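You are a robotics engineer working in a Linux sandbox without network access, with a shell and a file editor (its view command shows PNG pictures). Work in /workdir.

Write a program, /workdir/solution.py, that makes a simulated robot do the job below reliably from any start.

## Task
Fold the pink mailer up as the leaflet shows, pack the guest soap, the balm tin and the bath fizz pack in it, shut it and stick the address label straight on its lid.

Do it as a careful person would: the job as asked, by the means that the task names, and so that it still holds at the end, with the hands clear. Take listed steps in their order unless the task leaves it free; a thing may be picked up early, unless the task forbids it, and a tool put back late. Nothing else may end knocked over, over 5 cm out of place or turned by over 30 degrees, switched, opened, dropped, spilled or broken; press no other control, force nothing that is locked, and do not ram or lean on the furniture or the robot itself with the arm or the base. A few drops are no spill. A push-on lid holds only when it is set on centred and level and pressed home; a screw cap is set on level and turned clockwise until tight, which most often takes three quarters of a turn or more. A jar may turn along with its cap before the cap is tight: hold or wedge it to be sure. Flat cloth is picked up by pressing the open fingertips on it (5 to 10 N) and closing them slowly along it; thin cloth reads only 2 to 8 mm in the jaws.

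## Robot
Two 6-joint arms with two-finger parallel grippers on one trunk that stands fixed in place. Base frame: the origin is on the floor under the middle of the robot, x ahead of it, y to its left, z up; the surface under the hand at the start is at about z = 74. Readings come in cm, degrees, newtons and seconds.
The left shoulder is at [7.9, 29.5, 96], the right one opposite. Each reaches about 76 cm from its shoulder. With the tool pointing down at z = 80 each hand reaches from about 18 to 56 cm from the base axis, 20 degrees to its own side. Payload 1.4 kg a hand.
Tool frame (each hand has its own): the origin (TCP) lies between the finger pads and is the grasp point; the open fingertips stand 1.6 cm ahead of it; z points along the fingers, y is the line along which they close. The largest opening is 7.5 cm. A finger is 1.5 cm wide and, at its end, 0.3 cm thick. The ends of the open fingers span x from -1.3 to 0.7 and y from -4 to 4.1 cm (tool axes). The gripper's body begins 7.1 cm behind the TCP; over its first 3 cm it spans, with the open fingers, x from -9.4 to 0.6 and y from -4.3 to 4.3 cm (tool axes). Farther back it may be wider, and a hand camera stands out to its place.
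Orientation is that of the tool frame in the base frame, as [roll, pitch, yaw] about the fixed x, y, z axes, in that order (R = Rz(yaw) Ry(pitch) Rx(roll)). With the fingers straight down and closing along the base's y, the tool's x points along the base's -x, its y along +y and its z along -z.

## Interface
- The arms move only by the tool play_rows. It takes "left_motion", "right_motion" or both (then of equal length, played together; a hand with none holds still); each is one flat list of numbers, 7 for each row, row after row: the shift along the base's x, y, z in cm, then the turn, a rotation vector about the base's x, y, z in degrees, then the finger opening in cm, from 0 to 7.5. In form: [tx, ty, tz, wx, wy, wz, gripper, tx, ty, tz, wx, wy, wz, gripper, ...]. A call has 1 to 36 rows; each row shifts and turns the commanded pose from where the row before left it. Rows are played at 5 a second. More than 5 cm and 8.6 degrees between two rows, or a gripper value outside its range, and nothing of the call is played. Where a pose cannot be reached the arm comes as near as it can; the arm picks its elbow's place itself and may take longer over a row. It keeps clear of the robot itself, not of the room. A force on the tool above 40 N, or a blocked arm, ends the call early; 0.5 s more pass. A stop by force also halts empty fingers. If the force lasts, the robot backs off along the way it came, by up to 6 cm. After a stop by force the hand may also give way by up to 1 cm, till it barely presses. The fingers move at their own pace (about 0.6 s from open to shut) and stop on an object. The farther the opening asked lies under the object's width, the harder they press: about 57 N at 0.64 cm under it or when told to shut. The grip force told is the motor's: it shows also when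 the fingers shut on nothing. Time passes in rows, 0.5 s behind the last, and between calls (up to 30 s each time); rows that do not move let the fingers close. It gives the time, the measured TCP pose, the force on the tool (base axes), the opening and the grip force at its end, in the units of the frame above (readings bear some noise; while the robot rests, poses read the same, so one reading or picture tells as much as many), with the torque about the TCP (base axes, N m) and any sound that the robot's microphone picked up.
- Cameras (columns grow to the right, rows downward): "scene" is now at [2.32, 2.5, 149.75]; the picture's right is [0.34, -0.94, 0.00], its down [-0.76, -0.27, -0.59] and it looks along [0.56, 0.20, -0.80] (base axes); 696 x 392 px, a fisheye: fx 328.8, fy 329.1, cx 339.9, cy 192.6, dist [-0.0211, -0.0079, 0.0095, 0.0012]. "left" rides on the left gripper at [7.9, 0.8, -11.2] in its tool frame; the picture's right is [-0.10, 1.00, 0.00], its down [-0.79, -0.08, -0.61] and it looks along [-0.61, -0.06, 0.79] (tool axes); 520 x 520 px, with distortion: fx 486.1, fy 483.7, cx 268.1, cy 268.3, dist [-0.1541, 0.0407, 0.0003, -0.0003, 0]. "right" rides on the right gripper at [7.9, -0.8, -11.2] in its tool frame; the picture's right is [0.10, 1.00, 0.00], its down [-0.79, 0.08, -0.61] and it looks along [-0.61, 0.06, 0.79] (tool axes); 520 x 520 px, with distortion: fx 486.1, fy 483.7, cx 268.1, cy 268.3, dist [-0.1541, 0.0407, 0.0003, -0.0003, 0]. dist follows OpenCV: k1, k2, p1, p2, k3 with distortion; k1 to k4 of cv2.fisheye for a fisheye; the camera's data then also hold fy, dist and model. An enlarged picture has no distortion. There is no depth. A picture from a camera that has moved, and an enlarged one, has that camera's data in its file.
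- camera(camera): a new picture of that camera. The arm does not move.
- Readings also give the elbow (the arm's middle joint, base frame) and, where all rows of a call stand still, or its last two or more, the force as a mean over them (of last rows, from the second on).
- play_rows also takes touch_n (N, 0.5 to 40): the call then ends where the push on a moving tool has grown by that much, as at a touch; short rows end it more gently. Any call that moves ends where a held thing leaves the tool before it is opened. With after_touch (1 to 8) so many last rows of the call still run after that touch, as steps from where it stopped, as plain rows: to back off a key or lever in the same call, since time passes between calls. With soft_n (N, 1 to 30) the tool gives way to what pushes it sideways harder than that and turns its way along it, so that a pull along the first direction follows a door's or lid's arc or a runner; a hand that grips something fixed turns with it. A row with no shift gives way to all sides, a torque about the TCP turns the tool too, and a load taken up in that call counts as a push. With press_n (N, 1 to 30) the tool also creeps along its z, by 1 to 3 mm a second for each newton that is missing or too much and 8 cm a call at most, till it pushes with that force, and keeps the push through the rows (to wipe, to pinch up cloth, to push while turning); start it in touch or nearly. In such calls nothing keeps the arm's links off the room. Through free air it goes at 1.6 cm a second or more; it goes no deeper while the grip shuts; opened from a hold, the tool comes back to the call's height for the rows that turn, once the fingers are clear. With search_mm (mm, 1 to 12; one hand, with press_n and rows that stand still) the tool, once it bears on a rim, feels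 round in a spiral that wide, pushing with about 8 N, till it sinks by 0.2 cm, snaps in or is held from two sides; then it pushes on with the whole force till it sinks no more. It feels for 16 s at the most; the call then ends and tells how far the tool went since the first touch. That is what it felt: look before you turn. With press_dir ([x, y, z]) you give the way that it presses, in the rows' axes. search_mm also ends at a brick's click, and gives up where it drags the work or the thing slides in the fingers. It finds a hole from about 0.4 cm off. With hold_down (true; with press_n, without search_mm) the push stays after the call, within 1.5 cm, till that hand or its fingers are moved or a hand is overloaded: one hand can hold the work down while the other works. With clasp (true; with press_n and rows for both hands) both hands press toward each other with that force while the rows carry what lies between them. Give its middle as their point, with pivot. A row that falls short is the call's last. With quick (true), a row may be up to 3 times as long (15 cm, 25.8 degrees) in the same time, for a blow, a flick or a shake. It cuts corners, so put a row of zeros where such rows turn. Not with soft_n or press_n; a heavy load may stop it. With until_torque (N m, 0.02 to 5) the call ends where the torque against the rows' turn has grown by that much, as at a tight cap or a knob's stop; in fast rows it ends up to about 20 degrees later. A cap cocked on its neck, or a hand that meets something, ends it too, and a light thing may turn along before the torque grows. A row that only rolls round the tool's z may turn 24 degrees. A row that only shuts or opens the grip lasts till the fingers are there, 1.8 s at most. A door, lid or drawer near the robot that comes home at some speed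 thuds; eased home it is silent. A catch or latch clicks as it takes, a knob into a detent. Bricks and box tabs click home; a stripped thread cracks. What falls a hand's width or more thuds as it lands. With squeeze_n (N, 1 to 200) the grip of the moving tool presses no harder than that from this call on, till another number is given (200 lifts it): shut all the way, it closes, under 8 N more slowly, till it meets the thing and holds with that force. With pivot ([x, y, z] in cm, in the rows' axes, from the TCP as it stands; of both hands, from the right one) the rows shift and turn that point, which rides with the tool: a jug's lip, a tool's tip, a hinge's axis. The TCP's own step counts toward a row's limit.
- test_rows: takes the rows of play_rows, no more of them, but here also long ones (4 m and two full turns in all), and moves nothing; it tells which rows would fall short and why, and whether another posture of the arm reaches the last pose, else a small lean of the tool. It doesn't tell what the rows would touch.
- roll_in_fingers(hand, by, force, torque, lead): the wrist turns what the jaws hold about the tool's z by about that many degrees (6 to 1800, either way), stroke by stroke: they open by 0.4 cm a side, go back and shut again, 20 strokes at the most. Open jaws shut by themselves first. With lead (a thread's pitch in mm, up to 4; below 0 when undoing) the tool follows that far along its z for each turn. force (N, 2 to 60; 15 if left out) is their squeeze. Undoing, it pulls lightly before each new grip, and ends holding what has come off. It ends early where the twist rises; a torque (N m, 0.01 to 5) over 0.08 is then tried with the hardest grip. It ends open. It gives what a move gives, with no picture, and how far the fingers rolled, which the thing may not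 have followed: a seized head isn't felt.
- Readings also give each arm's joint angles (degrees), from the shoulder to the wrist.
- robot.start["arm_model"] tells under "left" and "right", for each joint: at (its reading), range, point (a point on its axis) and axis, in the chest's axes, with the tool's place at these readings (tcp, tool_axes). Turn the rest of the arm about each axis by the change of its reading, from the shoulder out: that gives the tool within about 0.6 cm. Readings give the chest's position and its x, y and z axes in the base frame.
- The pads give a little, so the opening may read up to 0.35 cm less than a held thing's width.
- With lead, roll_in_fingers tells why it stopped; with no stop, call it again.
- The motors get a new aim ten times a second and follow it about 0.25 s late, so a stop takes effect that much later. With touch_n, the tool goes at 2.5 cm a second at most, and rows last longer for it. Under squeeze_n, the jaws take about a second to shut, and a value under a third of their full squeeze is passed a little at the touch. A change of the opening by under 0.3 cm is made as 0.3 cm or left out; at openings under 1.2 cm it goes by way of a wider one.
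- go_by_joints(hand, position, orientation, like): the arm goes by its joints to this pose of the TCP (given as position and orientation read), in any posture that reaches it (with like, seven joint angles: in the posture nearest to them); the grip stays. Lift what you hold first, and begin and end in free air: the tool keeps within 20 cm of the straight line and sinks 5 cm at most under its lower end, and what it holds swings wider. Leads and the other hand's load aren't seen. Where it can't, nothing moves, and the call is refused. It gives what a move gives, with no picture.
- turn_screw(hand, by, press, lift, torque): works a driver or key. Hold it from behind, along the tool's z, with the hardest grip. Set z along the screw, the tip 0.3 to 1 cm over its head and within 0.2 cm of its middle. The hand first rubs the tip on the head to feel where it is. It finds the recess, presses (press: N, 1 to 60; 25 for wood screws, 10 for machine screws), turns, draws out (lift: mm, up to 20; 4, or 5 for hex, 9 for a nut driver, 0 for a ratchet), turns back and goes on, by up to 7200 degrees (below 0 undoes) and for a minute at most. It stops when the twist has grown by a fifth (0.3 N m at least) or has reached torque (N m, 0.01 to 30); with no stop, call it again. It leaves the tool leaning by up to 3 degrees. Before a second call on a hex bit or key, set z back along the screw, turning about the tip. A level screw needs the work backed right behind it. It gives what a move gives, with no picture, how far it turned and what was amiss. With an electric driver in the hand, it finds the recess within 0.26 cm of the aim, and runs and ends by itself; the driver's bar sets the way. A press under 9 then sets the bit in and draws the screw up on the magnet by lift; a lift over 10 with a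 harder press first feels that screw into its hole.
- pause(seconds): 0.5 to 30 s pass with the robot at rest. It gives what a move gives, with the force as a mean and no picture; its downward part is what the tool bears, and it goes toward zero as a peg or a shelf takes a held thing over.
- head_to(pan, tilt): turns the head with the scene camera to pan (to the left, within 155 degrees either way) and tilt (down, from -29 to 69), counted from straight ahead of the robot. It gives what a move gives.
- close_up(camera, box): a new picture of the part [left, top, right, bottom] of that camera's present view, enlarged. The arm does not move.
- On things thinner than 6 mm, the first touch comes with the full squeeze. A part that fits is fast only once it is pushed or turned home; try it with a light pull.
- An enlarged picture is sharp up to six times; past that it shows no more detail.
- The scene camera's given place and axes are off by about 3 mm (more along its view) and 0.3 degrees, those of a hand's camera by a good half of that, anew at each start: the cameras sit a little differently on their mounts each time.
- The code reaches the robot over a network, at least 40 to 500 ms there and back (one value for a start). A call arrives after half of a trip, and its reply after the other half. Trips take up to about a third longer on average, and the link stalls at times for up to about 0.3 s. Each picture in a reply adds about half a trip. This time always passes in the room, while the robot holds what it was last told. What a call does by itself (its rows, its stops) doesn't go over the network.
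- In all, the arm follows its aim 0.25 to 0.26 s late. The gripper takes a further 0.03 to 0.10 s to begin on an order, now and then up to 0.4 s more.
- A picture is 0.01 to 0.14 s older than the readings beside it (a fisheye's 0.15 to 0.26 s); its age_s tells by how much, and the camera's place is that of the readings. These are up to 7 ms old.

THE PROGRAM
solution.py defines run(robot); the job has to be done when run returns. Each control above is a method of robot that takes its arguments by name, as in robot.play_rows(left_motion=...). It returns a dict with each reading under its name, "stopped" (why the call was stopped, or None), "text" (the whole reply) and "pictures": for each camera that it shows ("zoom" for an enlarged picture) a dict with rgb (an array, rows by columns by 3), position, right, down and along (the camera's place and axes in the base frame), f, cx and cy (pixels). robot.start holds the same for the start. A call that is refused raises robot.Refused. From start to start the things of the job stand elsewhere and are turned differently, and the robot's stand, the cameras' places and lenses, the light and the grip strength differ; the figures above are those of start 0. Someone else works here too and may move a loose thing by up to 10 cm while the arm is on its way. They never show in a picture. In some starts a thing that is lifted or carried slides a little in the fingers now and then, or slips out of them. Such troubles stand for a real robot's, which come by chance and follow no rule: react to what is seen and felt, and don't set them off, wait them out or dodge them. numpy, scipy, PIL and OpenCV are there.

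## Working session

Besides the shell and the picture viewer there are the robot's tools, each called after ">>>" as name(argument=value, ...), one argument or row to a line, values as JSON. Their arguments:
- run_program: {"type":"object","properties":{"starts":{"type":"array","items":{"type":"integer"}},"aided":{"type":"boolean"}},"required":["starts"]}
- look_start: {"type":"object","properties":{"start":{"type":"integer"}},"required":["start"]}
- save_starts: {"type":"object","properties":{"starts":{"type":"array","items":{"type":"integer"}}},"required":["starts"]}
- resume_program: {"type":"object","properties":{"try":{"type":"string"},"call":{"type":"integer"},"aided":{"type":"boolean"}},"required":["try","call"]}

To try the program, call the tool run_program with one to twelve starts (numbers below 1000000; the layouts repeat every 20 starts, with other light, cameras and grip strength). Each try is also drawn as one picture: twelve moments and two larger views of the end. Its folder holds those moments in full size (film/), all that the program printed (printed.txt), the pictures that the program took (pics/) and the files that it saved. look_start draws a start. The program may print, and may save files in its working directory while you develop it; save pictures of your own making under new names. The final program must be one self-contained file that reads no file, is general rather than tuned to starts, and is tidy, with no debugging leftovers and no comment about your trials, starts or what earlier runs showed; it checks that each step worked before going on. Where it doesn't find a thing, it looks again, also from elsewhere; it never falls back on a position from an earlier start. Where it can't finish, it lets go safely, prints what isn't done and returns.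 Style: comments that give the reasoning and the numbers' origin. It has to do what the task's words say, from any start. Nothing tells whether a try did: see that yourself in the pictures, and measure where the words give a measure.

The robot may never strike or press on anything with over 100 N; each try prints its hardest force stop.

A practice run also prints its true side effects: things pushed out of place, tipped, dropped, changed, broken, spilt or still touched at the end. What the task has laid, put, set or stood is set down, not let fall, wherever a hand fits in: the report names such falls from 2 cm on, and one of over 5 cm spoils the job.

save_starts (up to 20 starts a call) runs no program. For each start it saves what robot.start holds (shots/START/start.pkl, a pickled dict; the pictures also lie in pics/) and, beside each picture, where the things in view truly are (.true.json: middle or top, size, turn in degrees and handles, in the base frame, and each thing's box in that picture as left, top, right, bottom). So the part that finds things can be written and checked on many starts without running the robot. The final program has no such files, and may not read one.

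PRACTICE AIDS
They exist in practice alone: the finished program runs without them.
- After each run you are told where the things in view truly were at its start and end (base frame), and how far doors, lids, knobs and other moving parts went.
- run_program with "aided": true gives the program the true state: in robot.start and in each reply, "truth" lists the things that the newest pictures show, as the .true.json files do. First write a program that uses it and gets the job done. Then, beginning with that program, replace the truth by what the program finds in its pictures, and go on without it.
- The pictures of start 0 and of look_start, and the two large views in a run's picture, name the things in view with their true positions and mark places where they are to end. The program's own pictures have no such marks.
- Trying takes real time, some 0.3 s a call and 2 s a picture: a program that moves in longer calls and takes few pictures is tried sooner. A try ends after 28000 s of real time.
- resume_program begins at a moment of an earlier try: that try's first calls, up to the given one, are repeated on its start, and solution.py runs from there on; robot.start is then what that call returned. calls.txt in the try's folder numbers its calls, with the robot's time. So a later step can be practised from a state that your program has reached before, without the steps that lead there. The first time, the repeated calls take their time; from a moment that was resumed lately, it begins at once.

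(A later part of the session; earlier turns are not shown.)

```bash
cd /workdir; cat final.sh; cat dev/e_job.py
```

```text
#!/bin/bash
# final.sh : the clean, self-contained program
cd /workdir; cat dev/[a-y]_*.py | grep -v '#dev$' > solution.py; python3 -c "import solution"; python3 -m pyflakes solution.py 2>/dev/null; wc -l solution.py


# ---- The steps -------------------------------------------------------------------------------------------------------------------------------------

# The middle of the pads in tool axes.
PAD = np.array([-0.5, 0, 0.3])
# The moment (N cm) that bends 1 cm of crease, from the force readings.
CREASE = 1.35
# For each gift: u and v of its place, which leaves room for the fingers and for the tuck behind the front wall; how far before its middle it is
# gripped; and the hand's lean, which keeps the fingers off the lid and the front wall.
BERTHS = {"guest soap": (2.6, -2.2, 0.9, 44), "bath fizz pack": (0.5, 3.6, 0.7, 34), TIN: (-1.7, -2.2, 0, 28)}
# A hold on a side wall (u, z, lean) that is over the gifts and clear of a folded wing.
BEFORE_WING = -1.5, 4.4, 44
# As on the leaflet: the long side from front to back, 2 cm right of the lid's middle.
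LABEL_SPOT = pose(p=(0, -1.9, 5.4))


def cosd(deg):
    return np.cos(np.radians(deg))


def sind(deg):
    return np.sin(np.radians(deg))


def jaws(camera, lean=0, roll=0):
    """Tool axes: from fingers straight down with the camera toward that heading, the hand leans to the camera's side
    (the pads keep their planes) and rolls to the left of it (one fingertip rises over the other)."""
    return rot(Z, camera) @ rot(X, -roll) @ rot(Y, lean) @ np.diag([1., -1, -1])


def fingertip(R, toward, width):
    """The lowest corner of the fingertip that lies toward a direction, on its pad."""
    return np.array([-np.clip(4 * R[2, 0], -0.6, 0.6), np.sign(R[:, 1] @ toward) * width / 2, 1.6])


def side_panels(hand):
    return hand + " outer", hand + " top", hand + " inner"


def raised(T, by):
    return pose(p=by * Z) @ T


def label_grip(side, turn):
    """The tool's place on the flat label, turned from its length, with the camera to one side."""
    return tool((-3, 0, 0), rot(Z, turn) @ np.c_[side * Y, side * Z, X])


def pitched(grip, pitch):
    """The same grip with the label's end bent up."""
    return about((-3, 0, 0), Y, pitch) @ grip


class Steps(Watch):
    """The single steps. Their places follow from the panels' outlines, with about 1 cm of clearance for the arms' errors."""

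    def expect(self, condition, complaint):
        if not condition:
            raise Failed(complaint)

    def at(self, p, R, point=TIP):
        """The TCP pose for a place and tool axes that are given in the mailer's frame."""
        return self.box @ tool(p, R, point)

    def land(self, hand, T, width, push):
        """Set the fingertips down at T. The last 6 mm are made by the push alone, so that it comes out right wherever they touch."""
        rise = jacobian(hand, ik(hand, T)[0], TIP + push.force[3:])[2]
        hover = Push(0.006 / (rise @ np.radians(rise / STIFFNESS)) * Z, TIP + push.force[3:])
        self.approach(hand, (raised(T, 7), width))
        self.go(hand, BRISK, (raised(T, 0.7), hover), SLOW, T, width, Push(), push)

    def hold(self, hand, u, v, R, force, against=0):
        """Pin the base to the table with shut fingertips; 20 N keep it there while a crease is bent."""
        point, self.holder = fingertip(R, X, 0), hand
        self.land(hand, self.at((u, v, CARD), R, point), 0, Push(self.box[:3, :3] @ (-against, 0, -force), point))

    def grasp(self, hand, what, thinnest, thickest, rest=3, **how):
        self.go(hand, 0, rest=rest, **how)
        self.expect(thinnest <= self.arm[hand].width <= thickest, f"the {what} is not in the fingers")

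    def let_go(self, hand, *path):
        """Take the push off where the hand really is, so that it does not flick the card, and leave."""
        now = self.arm[hand].now
        self.go(hand, (raised(now, 0.3), Push()), BRISK, raised(now, 2), *path)

    def follow(self, hand, path, stride=1.5, limit=5.0, short=0.4):
        """Push along a path of (pose, opening, push). The wrist yields by about 1 cm for each newton, so the hand goes
        by strides from where it has really got to, and adds force, up to a limit, while it lags. It may end so many cm short."""
        arm = self.arm[hand]
        spots = np.array([apply(T, push.point) for T, _, push in path])
        run = np.r_[0, np.cumsum(np.linalg.norm(np.diff(spots, axis=0), axis=1))]
        aimed, extra, last = 0, 0.0, len(path) - 1
        for _ in range(5 + int(1.6 * run[-1] / stride)):
            T, width, push = path[aimed]
            along = unit(push.force[:3])
            self.go(hand, (T, width, Push(push.force[:3] + extra * along, push.point)), speed=8, rest=0)
            tip = apply(arm.now, push.point)
            reached = np.linalg.norm(spots - tip, axis=1).argmin()
            lag = (spots[aimed] - tip) @ along
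            if aimed == last and (lag < short or extra > 2):
                return
            extra = np.clip((extra if lag > 0.2 else min(extra, extra / 2)) + lag, -0.8 * np.linalg.norm(push.force[:3]), limit)
            aimed = max(aimed, min(last, np.searchsorted(run, run[reached] + stride)))

    def drag(self, goal, spots, heading):
        """Both hands press on the flat blank and slide it toward goal. It clings to the table as much as to the fingertips,
        so it follows only 60% of their way; after 8 cm they would leave their panels."""
        starts = apply(self.box, [(*spot, CARD) for spot in spots])
        whole = np.linalg.norm(apply(goal @ inv(self.box), starts) - starts, axis=1).max()
        goal, paths = blend(self.box, goal, 1 / np.ceil(whole / 8)), {}
        for hand, start, end in zip(HANDS, starts, apply(goal @ inv(self.box), starts)):
            R, way = jaws(SIDE[hand] * heading, np.interp(start[0], (25, 55), (15, 40))), (end - start) / 0.6
            point = fingertip(R, X, 0)
            self.land(hand, tool(start - 0.2 * way, R, point), 2, Push(-7 * Z, point))
            start[2] = max(start[2], apply(self.arm[hand].now, point)[2])
            paths[hand] = [Pace(max(2, np.linalg.norm(way) / 2)), (tool(start - 0.2 * way, R, point), Push(3.3 * unit(way) - 7 * Z, point)),
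                           tool(start + 0.8 * way, R, point)]
        self.move(paths, rest=2)
        self.box = goal
        self.move({hand: [(raised(arm.now, 0.3), Push()), BRISK, raised(arm.now, 7)] for hand, arm in self.arm.items()}, rest=0)
        self.park(*HANDS)
        self.look()

    def lay_back(self, hand, heading, start, end, v):
        """Pinch a cloth at (start, v), lift it and lay it back at (end, v), while the other hand keeps the blank from going along. So far out, the
        hand has to lean nearly flat."""
        def over(u, z, tilt):
            return self.at((u, v, z), aim(heading, tilt), point)

        s, other, point = SIDE[hand], OTHER[hand], fingertip(aim(heading, 46), X, 0)
        self.hold(other, 0, -5 * s, jaws(-100 * s, 36), 18)
        self.land(hand, over(start, 0.5, 46), 7, Push(-6 * Z, point))
        self.go(hand, *range(6, -1, -1), 0, STEADY, (over(start + 1, 6, 49), Push()), rest=0)
        self.go(hand, STEADY, (over(end, 7, 62), Push(2 * self.box[:3, 0])), (over(end, 4.8, 62), Push()),
                OPEN, OPEN, OPEN, over(end, 12, 62), rest=0)
        self.let_go(other, raised(self.arm[other].now, 7))
        self.park(*HANDS)
        self.look()

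    def flick(self, hand, spot, out, R, turns):
        """Crease a flat flap: a fingertip on the table is drawn against the cut edge and takes it up by friction.
        turns gives the angles to reach; its last panel bears the spot."""
        point, panel = fingertip(R, out, 4.2), list(turns)[-1]

        def step(share):
            F = panel_poses({name: share * angle for name, angle in turns.items()})[panel]
            return self.at(apply(F, (*spot, -CARD / 2) - 0.2 * out), R, point), Push((self.box @ F)[:3, :3] @ (share * Z - 5 * out), point)

        T, push = step(0)
        wide = fingertip(R, out, 6.6)
        self.land(hand, self.at((*spot, 0) + out, R, wide), 6.6, Push(-4.5 * Z, wide))
        self.go(hand, (T, 4.2, Push(push.force[:3] - 4.5 * Z, point)), 4.2, rest=0)
        self.go(hand, Pace(4), push, *map(step, np.linspace(0.12, 1, 8)), rest=2)
        self.go(hand, STEADY, (raised(step(0.85)[0], 1.5), Push()), rest=0)

    def sweep(self, hand, hinge, out, span, attitude, start, end):
        """Fold a raised flap right over: the outer finger's pad raises it by its edge, then the fingertip presses it down.
        For each angle of the flap, attitude gives the tool's axes, the opening and how far the fingertip reaches past the edge."""
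        def spoke(angle):
            return out * cosd(angle) + Z * sind(angle)

        def step(angle):
            R, width, overlap = attitude(angle)
            point, length, slope = fingertip(R, out, width), 5.35, 90 - np.degrees(np.arcsin(abs(R[2, 1])))
            square = max(angle, min(80, slope + 10))
            tip = length * spoke(angle) - overlap * spoke(max(angle, slope)) + CARD * angle / 180 * Z
            lever = np.interp(angle, (slope - 10, slope + 10), (length, 3.75)) * cosd(square - angle)
            return self.at(hinge + tip, R, point), width, Push(self.box[:3, :3] @ spoke(square + 90) * CREASE * span / lever, point)

        self.follow(hand, [step(angle) for angle in np.arange(start, end + 1, 2.0)])

    def fold_back_ear(self, hand):
        """Bend a back ear over to 170 degrees, from where it springs back to upright. It then serves as the mailer's handle."""
        s, other, ear = SIDE[hand], OTHER[hand], hand + " back ear"
        R = jaws(180, 4, -8 * s)
        point = fingertip(R, s * Y, 2.6)
        self.hold(other, 2.8, -7 * s, jaws(-90 * s, 36), 20)
        if self.angles[ear] < 20:
            self.flick(hand, (8, s * 13.8), s * Y, R, {ear: 70})
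        self.go(hand, TRAVEL, (self.at((8, s * 14.7, 7.3), R, point), 2.6), STEADY, self.at((8, s * 14.7, 0.8), R, point), rest=0)
        self.sweep(hand, (8.0, s * 8.48, 0), s * Y, 4.85, lambda angle: (R, 2.6, np.interp(angle, (20, 45, 90), (1.3, 2.2, 1.6))), 22, 170)
        self.let_go(hand, raised(self.arm[hand].goal, 8))
        self.angles[ear] = 92
        self.let_go(other, self.at((1.5, -9 * s, 9), jaws(-100 * s, 25)))
        self.park(*HANDS)
        self.look(ear)

    def stroke(self, hand, place, stay=False):
        """The hand takes its upright back ear, turns the back wall up with it as far as the hand can lean, and sets the mailer down at place. With
        stay it keeps holding the wall upright; else it eases the wall back to where the crease rests."""
        start, wall, ear, arm = self.box, self.angles["back"], hand + " back ear", self.arm[hand]
        corner = 5.65, 8.48 * SIDE[hand], 0

        def ear_pose(box, angle):
            return box @ panel_poses({"back": angle, ear: 90})[ear]

        def grasp(lean):
            return self.at(apply(ear_pose(np.eye(4), wall), (min(8.7, 7.4 + wall / 25), 12.4 * SIDE[hand], 0)), jaws(180, lean), PAD)

        def carried(angle, height, share=1):
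            # While the wall is low, it reaches far back with lid and tuck (21 cm), so the mailer keeps short of its place.
            short = pose(p=21 * min(0, cosd(36) - cosd(angle)) * X) @ place
            return raised(ear_pose(blend(start, short, min(1, share)), angle) @ grip, height)

        def swung(swing, beyond=0):
            return place @ pose(p=beyond * X) @ about(corner, Z, swing * SIDE[hand])

        def upright(angle, *swing):
            return ear_pose(swung(*swing), angle) @ grip

        lean = max(-12, wall - 48) if stay else -12
        while ik(hand, grasp(lean))[1] < 5 and lean < 15:
            lean += 2
        self.approach(hand, (raised(grasp(lean + 12), 4.5), 3.5))
        self.go(hand, STEADY, raised(grasp(lean + 8), 2), grasp(lean), rest=2)
        self.grasp(hand, ear, 0.1, 0.6)
        grip = inv(ear_pose(start, wall)) @ arm.now
        top = min(wall + 50 - lean, 86)
        self.go(hand, STEADY, *(carried(angle, 1.0, (angle - wall) / 40) for angle in np.linspace(wall + 5, top, 6)))
        if stay:
            self.box, self.angles["back"], self.holder = swung(-4), 87, hand
            # The ear is a hinge, so a mailer that is carried forward trails askew: going beyond the place and back leaves about 4 degrees.
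            # The swing takes up the ear's play and leaves the hand turned outward, clear of the other wrist.
            beyond = np.clip(0.4 * (inv(start) @ place)[0, 3], 0, 3)
            self.go(hand, STEADY, raised(upright(88, 7, beyond), 0.5), raised(upright(90, -5), 0.5),
                    (upright(93, -5), Push(-12 * Z, PAD)), (upright(87, -5), Push(-8 * Z, PAD)))
        else:
            self.angles["back"] = rest = 0.54 * top - 9
            self.go(hand, STEADY, *(carried(angle, 0.5) for angle in np.linspace(top, rest, 4)))
            self.box = arm.goal @ inv(ear_pose(pose(p=0.5 * Z), rest) @ grip)
            self.go(hand, 3.5, raised(arm.goal, 3))
        expected = apply(self.box, corner)
        self.look("back")
        slip = apply(inv(self.box), expected)[0] - corner[0]
        self.expect(not stay or self.angles["back"] > 81 and abs(slip) < 1.1, "the ear has slipped in the fingers")

    def lower_back(self, hand):
        """Ease the back wall to its rest before its ear is let go: if it springs back, the lid's swing tips the mailer over."""
        held, turns = inv(self.box) @ self.arm[hand].now, np.linspace(0, self.angles["back"] - 43, 6)[1:]
        way = (self.box @ pose(p=-turn / 15 * X) @ about((5.65, 0, 0), Y, turn) @ held for turn in turns)
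        self.go(hand, (self.box @ held, Push()), STEADY, *(T for T in way if ik(hand, T)[1] > 2))
        self.box = self.box @ pose(p=-turns[-1] / 15 * X)
        self.angles["back"] = 42

    def fold_front(self, hand):
        """A press on the half-raised lid rocks the mailer, so that a finger gets under the front wall. The wall is bent till its ears meet the table,
        and is kept there for some seconds, as a crease sets with time."""
        s, other = SIDE[hand], OTHER[hand]
        leaning, hinge = jaws(-120 * s, 40, 15 * s), np.array([-5.65, 3.7 * s, 0])

        def attitude(angle):
            # The jaws stay 3 cm open, or the wall's edge would jam against the inner finger.
            lean, roll, width, overlap = (np.interp(angle, (20, 50, 95, 135), marks) for marks in
                                          ((14, 14, 24, 34), (29, 29, 22, 22), (5, 5, 3.6, 3.1), (1.3, 2.2, 2.1, 1.6)))
            return jaws(87 * s, lean, roll * s), width, overlap

        def on_lid(change):
            lid = panel_poses({"back": self.angles["back"] + change})["lid"]
            return self.at(apply(lid, (14.5, -2 * s, CARD / 2)), leaning, fingertip(leaning, X, 0))

        def under(u, z):
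            R, width, _ = attitude(0)
            return self.at((u, hinge[1], z), R, fingertip(R, -X, width)), width
< truncated lines 268-416 >
... in ears.items():
                if self.angles[ear] < 77:
                    self.nudge_ear(hand, u)
                self.angles[ear] = 88
        if self.angles[hand + " outer"] < 72:
            self.roll_over(hand)
        else:
            self.go(hand, TRAVEL, self.astride(hand, 6.5, 8, 0, 4), STEADY, self.astride(hand, 6.5, 1.8, 0, 4), rest=0)
        self.seat_tabs(hand)
        self.rolled += (hand,)
        self.angles.update(front=88.5, back=88.5)
        self.look()

    def shift(self, hand, place, play=1.5):
        """The hand that holds a wall sets the box elsewhere."""
        arm = self.arm[hand]
        if apart(self.box, place) > play:
            T = place @ inv(self.box) @ arm.goal
            self.go(hand, (raised(arm.goal, 0.5), Push()), BRISK, raised(T, 0.5), STEADY, T, Push(-12 * Z, PAD))
            self.box = place
            self.look()

    def gift_grip(self, name, place, turn=0, roll=0, lean=0):
        """The TCP pose on a gift, with the lower fingertip about 5 mm over what the gift lies on."""
        _, _, ahead, usual = BERTHS[name]
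        R = jaws(180, usual + lean, roll)
        return place @ pose(rot(Z, turn)) @ tool((-ahead, 0, 0.55 + 3 * sind(abs(roll))), R, fingertip(R, X, 0))

    def take_gift(self, name, opening, *attitude):
        """The hand's own camera corrects the aim just before the grip, unless the box hides the gift. The squeeze is light, as the wrappers are."""
        arm, gift, (_, width, height) = self.arm["left"], self.places[name], GIFTS[name]
        T = self.gift_grip(name, gift, *attitude)
        self.go("left", TRAVEL, (raised(T, 7), opening), BRISK, raised(T, 3.5), rest=2)
        if not within(self.box, gift, 5.6, 8.8):
            gift = self.confirm("left", name, gift)
            T = self.gift_grip(name, gift, *attitude)
        self.things.pop(name)
        self.go("left", STEADY, raised(T, 2.7), rest=2)
        drift = T[:3, 1] * ((arm.now - arm.goal)[:3, 3] @ T[:3, 1])
        self.go("left", SLOW, pose(p=-0.7 * drift) @ T, rest=2)
        self.expect(arm.now[2, 3] < T[2, 3] + 1.1, f"a finger came down on the {name}")
        # After a fall the gift may lie on its side.
        self.grasp("left", name, height - 0.4, width + 0.4, squeeze_n=12)
        self.laid -= {name}
        self.taken, self.in_hand = T, inv(arm.now) @ gift
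        self.in_hand[1, 3] = (inv(T) @ gift)[1, 3]
        arm.carried = [apply(self.in_hand, BODIES[name])]
        self.go("left", STEADY, raised(T, 2), BRISK, raised(T, 4), rest=0)

    def lay_gift(self, name):
        """The gift may have slid in the fingers, so it is measured there. It is lowered, eased toward the back wall and set down."""
        arm = self.arm["left"]

        def berth():
            return self.box @ pose(p=(*BERTHS[name][:2], CARD))

        for _ in range(3):
            self.go("left", CARRY, raised(self.gift_grip(name, berth()), 7))
            if self.look() < 1:
                break
        self.expect(arm.width > 1, f"the {name} has slipped out of the fingers")
        foot = apply(inv(arm.now), self.confirm("left", name, arm.now @ self.in_hand)[:3, 3])
        T = tool(berth()[:3, 3], self.gift_grip(name, berth())[:3, :3], foot)
        snug = pose(p=1.5 * self.box[:3, 0]) @ T
        self.go("left", STEADY, raised(T, 6), raised(T, 0.8), SLOW, raised(snug, 0.6), (snug, Push(-Z)), rest=2)
        self.expect(arm.now[2, 3] < T[2, 3] + 1, f"the {name} has landed on something")
        arm.carried, self.places[name], width = (), berth(), arm.width + 0.6
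        self.laid |= {name}
        self.go("left", (arm.now, Push()), width, width, STEADY, raised(arm.now, 3), BRISK, raised(arm.now, 8), squeeze_n=200)

    def on_flap(self, spot, out, upright, force):
        """Gives the function that sets a finger on a flap of the upright lid, whose hinge is at spot. Its arguments: the finger's side, the
        fingertip's angle round the hinge, the hand's turn, the opening, the share of the force, the fingertip's distance from the hinge, how far the
        lid gives way and how far the force is turned."""
        axis = np.cross(out, -X)

        def step(finger, angle, turn, width, share, radius, bend=0, veer=0):
            point = fingertip(upright, finger, width)
            tip = apply(panel_poses(self.angles)["lid"], spot) - bend * X + radius * rot(axis, angle) @ out
            return self.at(tip, rot(axis, turn) @ upright, point), width, Push(share * self.box[:3, :3] @ rot(axis, veer) @ force, point)

        return step

    def twist(self, hand, step, start, share, radius):
        """A push on a flap would bend the lid instead, so its crease is begun by a twist, which also draws the lid upright."""
        turn = min(78, start + 10)
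        self.approach(hand, step(X, start - 12, min(78, start + 24), 4, 0, 7.5))
        pinch = step(X, start - 35, turn, 4, 0, radius + 0.6), step(X, start, turn, 0, 0, radius), 0, 0
        self.angles["lid"] = 0
        self.go(hand, STEADY, *pinch, *(step(X, angle, angle, 0, share, radius) for angle in np.linspace(min(78, start + 15), 78, 4)), rest=0)

    def fold_wing(self, hand):
        """Twisted and pushed past square, the wing rests at about 60 degrees. One finger then bends it on to 145 while the other backs the lid,
        which leaves it at 85: between 83 and 101 it passes inside the side wall."""
        s, wing = SIDE[hand], hand + " wing"
        step = self.on_flap((17.2, s * 7.7, 0), s * Y, jaws(s * 90, 58), (0.5, -3.1 * s, 0))

        def poke(angle):
            turn, width, share, radius, bend = (np.interp(angle, (60, 80, 100, 120, 160), marks) for marks in (
                (6, 0, 0, 0, 0), (5.5, 5.4, 4.8, 3.6, 2), (0.35, 0.75, 0.8, 1, 1), (3.4, 3.4, 3.1, 2.9, 2.9), (0, 0.4, 0.4, -0.2, 0)))
            return step(-X, angle, turn, width, share, radius, bend, min(0, angle - 99))

        if self.angles[wing] < 45:
            self.twist(hand, step, self.angles[wing], 0, 2.8)
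            self.go(hand, step(X, 80, 78, 3, 0.8, 3), 3, rest=0)
            self.follow(hand, [step(X, angle, 78, 3, 1, 3) for angle in range(90, 123, 4)], limit=2.5)
            self.go(hand, 3, rest=10)
            self.go(hand, step(X, 70, 70, 3, 0, 3), step(X, 50, 60, 3, 0, 7), BRISK, step(-X, 40, 20, 6, 0, 7))
            self.angles[wing] = 60
            self.look(wing)
        else:
            self.go(hand, TRAVEL, step(-X, 40, 20, 6, 0, 7), rest=0)
        self.go(hand, step(-X, 48, 12, 6, 0, 3.4))
        self.follow(hand, [poke(angle) for angle in range(65, 143, 3)], limit=2)
        self.angles[wing] = 143
        self.go(hand, SLOW, step(-X, 147, 0, 2.83, 0, 4.9), rest=20)
        self.go(hand, step(-X, 125, 0, OPEN, 0, 7.3), OPEN, BRISK, step(-X, 55, 0, OPEN, 0, 7.3))
        self.angles[wing] = 86
        self.look(wing)

    def on_ridge(self, lid, lean, width, force=0, depth=2, behind=0):
        """The left hand astride the lid's end, its far finger on the lid and its near one on the tuck."""
        upright = jaws(90, 48)
        point = fingertip(upright, X, width)
        spot = apply(panel_poses({"back": 90, "lid": lid})["lid"], (21.96 - depth, 1.5, -CARD / 2 - behind))
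        return self.at(spot, rot(-Y, lean) @ upright, point), width, Push(-force * Z, point)

    def fold_tuck(self):
        """The tuck would spring back too far to pass the front wall. So the right hand bends it, and the left takes it over while it is bent."""
        step, (left, right) = self.on_flap((21.96, -3.8, 0), Z, jaws(-90, 48), (1, 0, -3.6)), self.arm.values()

        def draw_back():
            back = pose(p=self.box[:3, :3] @ (-4, -2, 0.8)) @ about(apply(right.now, TIP), Y, 3) @ right.now
            self.go("right", (right.now, Push()), STEADY, reachable("right", back),
                    BRISK, reachable("right", pose(p=-6 * self.box[:3, 1]) @ raised(back, 3)), rest=0)
            self.park("right")

        self.twist("right", step, self.angles["tuck"], 1.3, 3.2)
        # The lid is let lean before the jaws open, or it would do so by itself and slide the crease under the fingertip.
        self.go("right", step(X, 78, 78, 0, 1.2, 3.2, 1.6, -12), SLOW, step(X, 82, 78, 3, 1.1, 3.2, 1.6, -12), 3, rest=0)
        # The crease goes on yielding, and past 125 degrees the finger would slide off the tuck: stop early and ease the push.
        path = [step(X, angle, 78, 3, 1, 3.2, np.interp(angle, (98, 118), (1.6, 0.6))) for angle in range(90, 119, 2)]
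        self.follow("right", path, 1.2, limit=4, short=0.7)
        self.go("right", step(X, 118, 78, 3, 1.15, 3.2, 0.6))
        self.angles["tuck"] = 107
        self.look("lid")
        if self.angles["lid"] > 13 or not 13 < apply(right.now, TIP + right.push[3:])[2] - self.table < 16.2:
            draw_back()
            raise Failed("the tuck is not held bent")
        astride = partial(self.on_ridge, self.angles["lid"], 0)
        self.go("left", TRAVEL, astride(4.9, 0, -4, 2), STEADY, astride(4.9, 0, 0.9, 2),
                SLOW, astride(4.4, 0, 1.2, 1), astride(3.8, 1, 2, 0.4), self.on_ridge(2, 0, 2.9, 1.5))
        self.expect((left.now - left.goal)[2, 3] < 1.2 and left.width < 3.4, "the fingers are not astride the lid's end")
        draw_back()
        self.angles["tuck"] = 127
        self.look("lid")
        self.expect(self.angles["lid"] < 15, "the lid's end is not between the fingers")

    def close(self):
        """Swing the lid down with the tuck held in. Once the tuck's end is behind the front wall, the near finger draws out."""
        self.fold_tuck()
        step = self.on_ridge
        self.go("left", SLOW, step(2, 0, 2.9, 1.5), STEADY, *(step(lid, lid, 2.9, 1.8 + lid / 70) for lid in range(10, 61, 10)),
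                SLOW, step(66, 61, 3.1, 2.6), step(71, 58, 3.4, 2.6))
        self.angles.update(back=90, lid=90, tuck=89)
        self.go("left", SLOW, step(73, 42, 4.2, 2.6), step(75, 22, 4.6, 3), rest=0)
        self.press_home()

    def press_lid(self):
        """Press down a lid whose tuck is already behind the front wall."""
        self.approach("left", self.on_ridge(45, 22, 4.6))
        self.go("left", STEADY, self.on_ridge(70, 22, 4.6), rest=0)
        self.press_home()

    def press_home(self):
        self.go("left", SLOW, self.on_ridge(90, 15, 4.6, 4), self.on_ridge(90, 15, 4.6, 12), rest=5)
        self.let_go("left", raised(self.arm["left"].now, 12))
        self.park("left")

    def is_shut(self):
        """From above, a lid that is ajar looks much like a shut one, so the left camera looks from the side. A loose tuck creeps out within 3 s."""
        if self.angles["lid"] > 45:
            self.look("lid", "tuck")
        if self.angles["lid"] > 45:
            self.angles.update(lid=90, tuck=89)
            self.go("left", TRAVEL, (self.at((0, 14, 9), jaws(90, 42)), OPEN), rest=3)
            likeness = Likeness(self.hand_view("left"), self.wood["left"], self.arm["left"].parts[:4])
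            self.angles["lid"] = max(range(90, 0, -3), key=lambda lid: likeness.score(self.box, self.angles | {"lid": lid}))
            print('   lid', self.angles["lid"])  #dev
            self.park("left")
        return self.angles["lid"] > 83

    def swivel(self, turn):
        """Turn the shut box to the left. Pushed at the left end of its back wall, it turns about a point 4 cm right of its middle."""
        R, pivot = jaws(95, 30), (0, -4.3, 0)
        behind = self.at((7.5, 7, 3), R)
        self.approach("left", (raised(behind, 6), 0))
        self.go("left", STEADY, behind, *(self.box @ about(pivot, Z, angle) @ tool((5.7, 7, 3), R) for angle in np.linspace(0, turn, 4)))
        self.box = self.box @ about(pivot, Z, turn)
        self.go("left", self.at((7.5, 7, 3), R), BRISK, self.at((7.5, 7, 9), R), rest=0)
        self.park("left")
        self.look()

    def take_label(self, grip, pitch):
        """Pinch the label's free end by its faces and peel it upward. A steep hand first scoops the end up with one finger."""
        def held(u, z):
            return label @ pose(p=(u, 0, z)) @ pitched(grip, pitch)

        def under(u, z, width):
            return label @ tool((u, 1, z), R, fingertip(R, -X, width)), width

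        label, R = self.places[LABEL], pitched(grip, pitch)[:3, :3]
        if pitch < 60:
            self.go("right", TRAVEL, (held(-1 - 4.5 * cosd(pitch), 4.5 * sind(pitch)), 3.4), rest=2)
            self.go("right", STEADY, held(-2, 0.2), SLOW, held(0, 0.2), rest=2)
            self.go("right", (held(0, 0.3), 1.2), 0, 0, 0, SLOW, held(0, 2), rest=0)
        else:
            self.go("right", TRAVEL, under(-5, 6, 7.4), STEADY, under(-5.3, 0, 7.4), SLOW, under(-4.7, -1.8, 7.4), rest=2)
            self.go("right", SLOW, under(-3.9, -1.1, 7.4), under(-3.3, 0.5, 6), under(-2.5, 0.6, 2), under(-2.3, 0.4, 1.2), 0, 0, 0, rest=0)
        self.go("right", SLOW, held(0.7, 4), held(0.7, 7), BRISK, held(0.7, 10))

    def press_label(self, u, camera=80):
        """The left fingertips press on the label, so far behind its middle."""
        R = jaws(camera, 45)
        point = fingertip(R, X, 0)
        self.land("left", self.box @ LABEL_SPOT @ tool((u, 0, 0), R, point), 2, Push(-7 * Z, point))

    def smooth_label(self):
        self.press_label(-2.2)
        self.let_go("left", raised(self.arm["left"].now, 8))
        self.park("left")

    def stick_label(self, grip, pitch):
        """The head checks how the label sits in the fingers. Its far end is laid down first, and the left hand presses on it while the right lets go
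        and draws out."""
        arm, low = self.arm["right"], np.interp(-grip[0, 0], (0.35, 0.7), (5, 17))

        def held(rise, z=0):
            return spot @ pose(p=(7.15 - 7.5 * cosd(rise), 0, 7.5 * sind(rise) + z)) @ pitched(inv(skew) @ grip, pitch)

        def hover():
            self.go("right", CARRY, raised(self.box @ LABEL_SPOT, 12) @ pitched(grip, 14), rest=3)

        self.look()
        unhidden, aside = self.box, arm.goal
        hover()
        # The arm now hides much of the box. If that seems to have moved, the arm goes aside for a clear look.
        if self.look(behind=[apply(arm.now @ inv(grip), BODIES[LABEL] * 1.3)]) < 0.7:
            self.box = unhidden
        else:
            self.go("right", CARRY, aside)
            self.look()
            hover()
        spot, skew = self.box @ LABEL_SPOT, self.label_skew(arm.now @ inv(grip))
        self.go("right", STEADY, held(pitch, 3), SLOW, held(pitch, 1.5), *map(held, np.linspace(pitch, low, 4)))
        self.label_held = None
        self.laid |= {LABEL}
        self.press_label(2.5, np.interp(grip[1, 2], (-0.7, 0.1), (50, 100)))
        self.go("right", SLOW, (held(low, 0.3), 1.4), 1.4, pose(p=-4.2 * spot[:3, 0]) @ held(low, 0.3), rest=0)
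        self.let_go("left", raised(self.arm["left"].now, 7))
        self.park("left")
        self.go("right", BRISK, raised(arm.goal, 3), rest=0)
        self.park("right")
```

```bash
cd /workdir; sed -n 262,420p dev/e_job.py
```

```text
        def under(u, z):
            R, width, _ = attitude(0)
            return self.at((u, hinge[1], z), R, fingertip(R, -X, width)), width

        way = self.at((-11, 15 * s, 9), jaws(90 * s, 25, 8 * s)), under(-11.5, 6), STEADY, under(-11.5, 3)
        if self.angles["front"] < 18:
            self.approach(other, (raised(on_lid(20), 5), 0))
            self.go(other, BRISK, on_lid(10), SLOW, on_lid(-13))
            self.go(hand, TRAVEL, *way, under(-9.4, 0.8))
            self.go(other, SLOW, on_lid(5), rest=0)
            self.hold(other, 2.2, -0.3 * s, leaning, 24, 2.5)
        else:
            self.hold(other, 2.2, -0.3 * s, leaning, 24, 2.5)
            self.go(hand, TRAVEL, *way, under(-11.5, 1.2))
        self.sweep(hand, hinge, -X, 17.2, attitude, max(22, self.angles["front"] - 15), 140)
        arm = self.arm[hand]
        for rest in (2, 2, 4, 18):
            self.go(hand, (arm.now, Push(self.box[:3, :3] @ (9, 0, -17), TIP + arm.push[3:])), rest=rest)
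        self.expect(arm.squeeze < 8, "the wall has jammed between the open jaws")
        self.let_go(hand, raised(self.arm[hand].goal, 7))
        self.angles.update({"front": 85, "left front ear": -14, "right front ear": -14})
        self.park(hand)
        self.let_go(other, raised(self.arm[other].now, 9))
        self.park(other)
        self.look("front", "left front ear", "right front ear", "back")

    def fold_front_ear(self, hand):
        """Shut fingertips sweep the ear round its upright crease, almost flat against the wall. The push leaves the wall leaning out a little."""
        s, other = SIDE[hand], OTHER[hand]
        hinge, first, last = np.array([-5.65, s * 8.48, 1.8]), pose(jaws(110 * s, 32, -8 * s)), pose(jaws(100 * s, 45, -6 * s))

        def step(angle):
            spoke, across = np.array([sind(angle), s * cosd(angle), 0]), np.array([cosd(angle), -s * sind(angle), 0])
            R, radius = blend(first, last, np.clip(angle / 160, 0, 1))[:3, :3], np.interp(angle, (40, 110), (4.1, 3.4))
            force = np.interp(angle, (-25, 10), (0.1, 1)) * CREASE * 4.85 / radius
            return self.at(hinge + radius * spoke - 0.7 * across, R), 0, Push(self.box[:3, :3] @ across * force)

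        self.hold(other, -3.6, -4.3 * s, jaws(-100 * s, 30, -2 * s), 22)
        ahead = self.at((-11.3, 12.4 * s, 1.8), first[:3, :3])
        self.go(hand, TRAVEL, (raised(ahead, 6), 0), STEADY, ahead, rest=0)
        self.follow(hand, [step(angle) for angle in np.arange(-25, 177, 3.0)], stride=2.5, limit=2)
        self.angles.update({hand + " front ear": 92, "front": 76})
        self.go(hand, (step(165)[0], Push()), *(step(angle)[0] for angle in (140, 110, 70)), BRISK, raised(step(70)[0], 7))
        self.let_go(other, raised(self.arm[other].now, 9))
        self.park(*HANDS)
        self.look("front", hand + " front ear")

    def stand_front(self, hand):
        """Push the front wall upright: its ears have to stand inside the side walls' creases."""
        s, other = SIDE[hand], OTHER[hand]
        R = jaws(100 * s, 38)
        self.hold(other, -1, -3.5 * s, jaws(-100 * s, 32), 20)
        self.go(hand, TRAVEL, (self.at((-9.5, 6 * s, 9), R), 0), BRISK, self.at((-9.5, 4 * s, 4), R), STEADY,
                (self.at((-6, 4 * s, 4), R), Push(5 * self.box[:3, 0])), rest=4)
        self.go(hand, (self.at((-8.5, 4 * s, 4.3), R), Push()), BRISK, self.at((-8.5, 8 * s, 10), R), rest=0)
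        self.angles["front"] = 87
        self.let_go(other, raised(self.arm[other].now, 9))
        self.park(*HANDS)
        self.look("front")

    def hold_wall(self, hand, u=-0.5, z=2.8, lean=39):
        """Hold the box by a rolled side wall (three layers of card) and press it on the table."""
        T = self.at((u, SIDE[hand] * 8.48, z), jaws(180, lean), PAD)
        self.approach(hand, (raised(T, 6), 3.4))
        self.go(hand, BRISK, T)
        self.grasp(hand, "side wall", 0.5, 1.3)
        self.holder = hand
        self.go(hand, Push(-12 * Z, PAD))
        self.look()

    def leave(self, hand, width=4):
        """Take the push off, open the fingers and rise."""
        arm = self.arm[hand]
        self.go(hand, (arm.now, Push()), width, width, BRISK, reachable(hand, raised(arm.now, 6)), squeeze_n=200)

    def release(self):
        self.leave(self.holder)
        self.park(*HANDS)
        self.look()

    def astride(self, hand, out, z, roll, width, inward=0, up=0):
        """The hand astride its side wall: the inner fingertip's place, the outward roll, the opening and the push. It rolls up to 3 degrees more
        where the wrists would come too close."""
        s, other = SIDE[hand], Fences(self.arm[OTHER[hand]].aimed_parts[WRIST_BODIES])
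        for more in range(4):
            R = jaws(180, 38, -s * (roll + more))
            point = fingertip(R, -s * Y, width)
            T = self.at((-0.1, s * out, z), R, point)
            if other.gaps(arm_parts(hand, self.arm[hand].motors(ik(hand, T)[0]), width)[WRIST_BODIES]).min() > 1.3:
                break
        return T, width, Push(self.box[:3, :3] @ (0, -s * inward, up), point)

    def roll_over(self, hand):
        """The holder tilts the mailer so that a finger gets under the side's end. One sweep, up, inward over the ears and down, then bends its three
        creases. The marks are arguments of astride. After a vain try the side stands half open, and is either still straight or curled."""
        s, other, step = SIDE[hand], OTHER[hand], partial(self.astride, hand)
        arm, holder = self.arm[hand], self.arm[other]
        held, before, (outer, top, inner) = holder.goal, holder.now, [self.angles[name] for name in side_panels(hand)]
        self.angles.update(zip(side_panels(hand), (49, 51, 61)))
        marks = [(17.6, 1.9, 28, 0, 1, 1.2), (15.5, 4.2, 28, 0, 1.3, 1.1), (12.5, 6.8, 25, 2, 1.4, 0.4), (9.6, 7.8, 22, 4, 2.5, -0.3),
                 (7.2, 8, 20, 5, 3, -1.5), (5.4, 7.2, 18, 5.2, 2.2, -2.6), (4.7, 5.7, 15, 5, 1.2, -3.2)]
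        if outer < 25:
            self.go(hand, TRAVEL, step(21.5, 8, 15, 0), BRISK, step(22, 2.5, 25, 0))
            self.go(other, self.box @ about((0, -9 * s, 0), X, 8 * s) @ inv(self.box) @ held)
            self.go(hand, step(20.5, 1.7, 28, 0), step(18.3, 1.7, 28, 0))
            self.move({other: [held], hand: [step(18, 1.7, 28, 0, 1.5, 0.5)]})
            self.expect(s * apply(inv(self.box) @ arm.now, TIP + arm.push[3:])[1] < 19.6, "the finger has not got under the side")
            self.box = pose(p=(holder.now - before)[:3, 3] * (1, 1, 0)) @ self.box
        elif top + inner < 75:
            self.go(hand, TRAVEL, step(19, 12, 20, 0), BRISK, step(18, 4, 28, 0))
            del marks[0]
        else:
            self.go(hand, TRAVEL, step(13, 12, 25, 5), BRISK, step(12, 5.8, 35, 5))
            marks = [(11, 5.8, 35, 5, 1, 0), (7.3, 6.4, 35, 5.2, 2, -0.3), (5, 6.1, 29, 5.2, 2.3, -1.3), (4.7, 5.4, 20, 5, 1.2, -3.2)]
        marks = np.array(marks + [(4.7, 4, 12, 4.5, 0.3, -3.5), (5.4, 2.6, 7, 3.7, -0.3, -3.5), (6.2, 1.8, 1, 2.9, -0.8, -3.3)])
        self.follow(hand, [step(*(a + t * (b - a))) for a, b in zip(marks, marks[1:]) for t in np.linspace(0.125, 1, 8)], stride=2.5, limit=2)
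        self.expect(apply(arm.now, TIP)[2] < self.table + 3.5 and arm.squeeze < 8, "the inner wall has not gone down")

    def seat_tabs(self, hand):
        """The slots have only 1 mm of play. A light squeeze brings the tabs over them, and the pads, sliding down the wall, drag them in.
        Where they jam on the base before that, a hard squeeze forces them on, and the next round finds the crease easier."""
        arm, step, clicks = self.arm[hand], partial(self.astride, hand), self.clicks
        for _ in range(4):
            self.go(hand, step(7, 1.8, 0, 2), SLOW, step(8.5, 1.9, 0, 0), rest=6, squeeze_n=12)
            self.expect(0.5 < arm.width < 3, "the side wall is not in the fingers")
            self.go(hand, SLOW, step(8.5, 1.6, 0, 0, 0, -9), step(8.5, 1, 0, 0, 0, -18), rest=2)
            if self.clicks == clicks:
                self.go(hand, 0, rest=6, squeeze_n=200)
            self.go(hand, (arm.now, Push()), 2.6, 2.6, squeeze_n=200, rest=0)
            if self.clicks > clicks:
                break
            self.go(hand, step(6.2, 1.8, 0, 2.9), rest=3)
        self.leave(hand, 2.6)
        self.park(hand)
        self.expect(self.clicks > clicks, "the tabs did not click")
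        self.angles.update(zip(side_panels(hand), (90, 80, 100)))

    def nudge_ear(self, hand, u):
        """Push an ear that has strayed outward back past its place; it springs back to about square."""
        R = jaws(100 * SIDE[hand], 38)
        first, *way = (self.at((u, v * SIDE[hand], z), R) for v, z in ((14.5, 8), (14.5, 1.8), (7.8, 1.8), (12, 1.8), (12, 8)))
        self.go(hand, TRAVEL, (first, 0), BRISK, *way, rest=0)

    def roll_side(self, hand):
        """Roll a side wall, from whatever state it is in, over two ears that stand square."""
        for wall in ("front", "back"):
            self.expect(self.rolled or self.angles[wall] > 79, f"the {wall} wall leans out")
        if self.angles[hand + " outer"] < 25:
            ears = {hand + " front ear": -2.5, hand + " back ear": 2.5}
            self.park(hand)
            self.look(*ears)
            for ear, u in ears.items():
                if self.angles[ear] < 77:
                    self.nudge_ear(hand, u)
                self.angles[ear] = 88
        if self.angles[hand + " outer"] < 72:
            self.roll_over(hand)
        else:
            self.go(hand, TRAVEL, self.astride(hand, 6.5, 8, 0, 4), STEADY, self.astride(hand, 6.5, 1.8, 0, 4), rest=0)
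```

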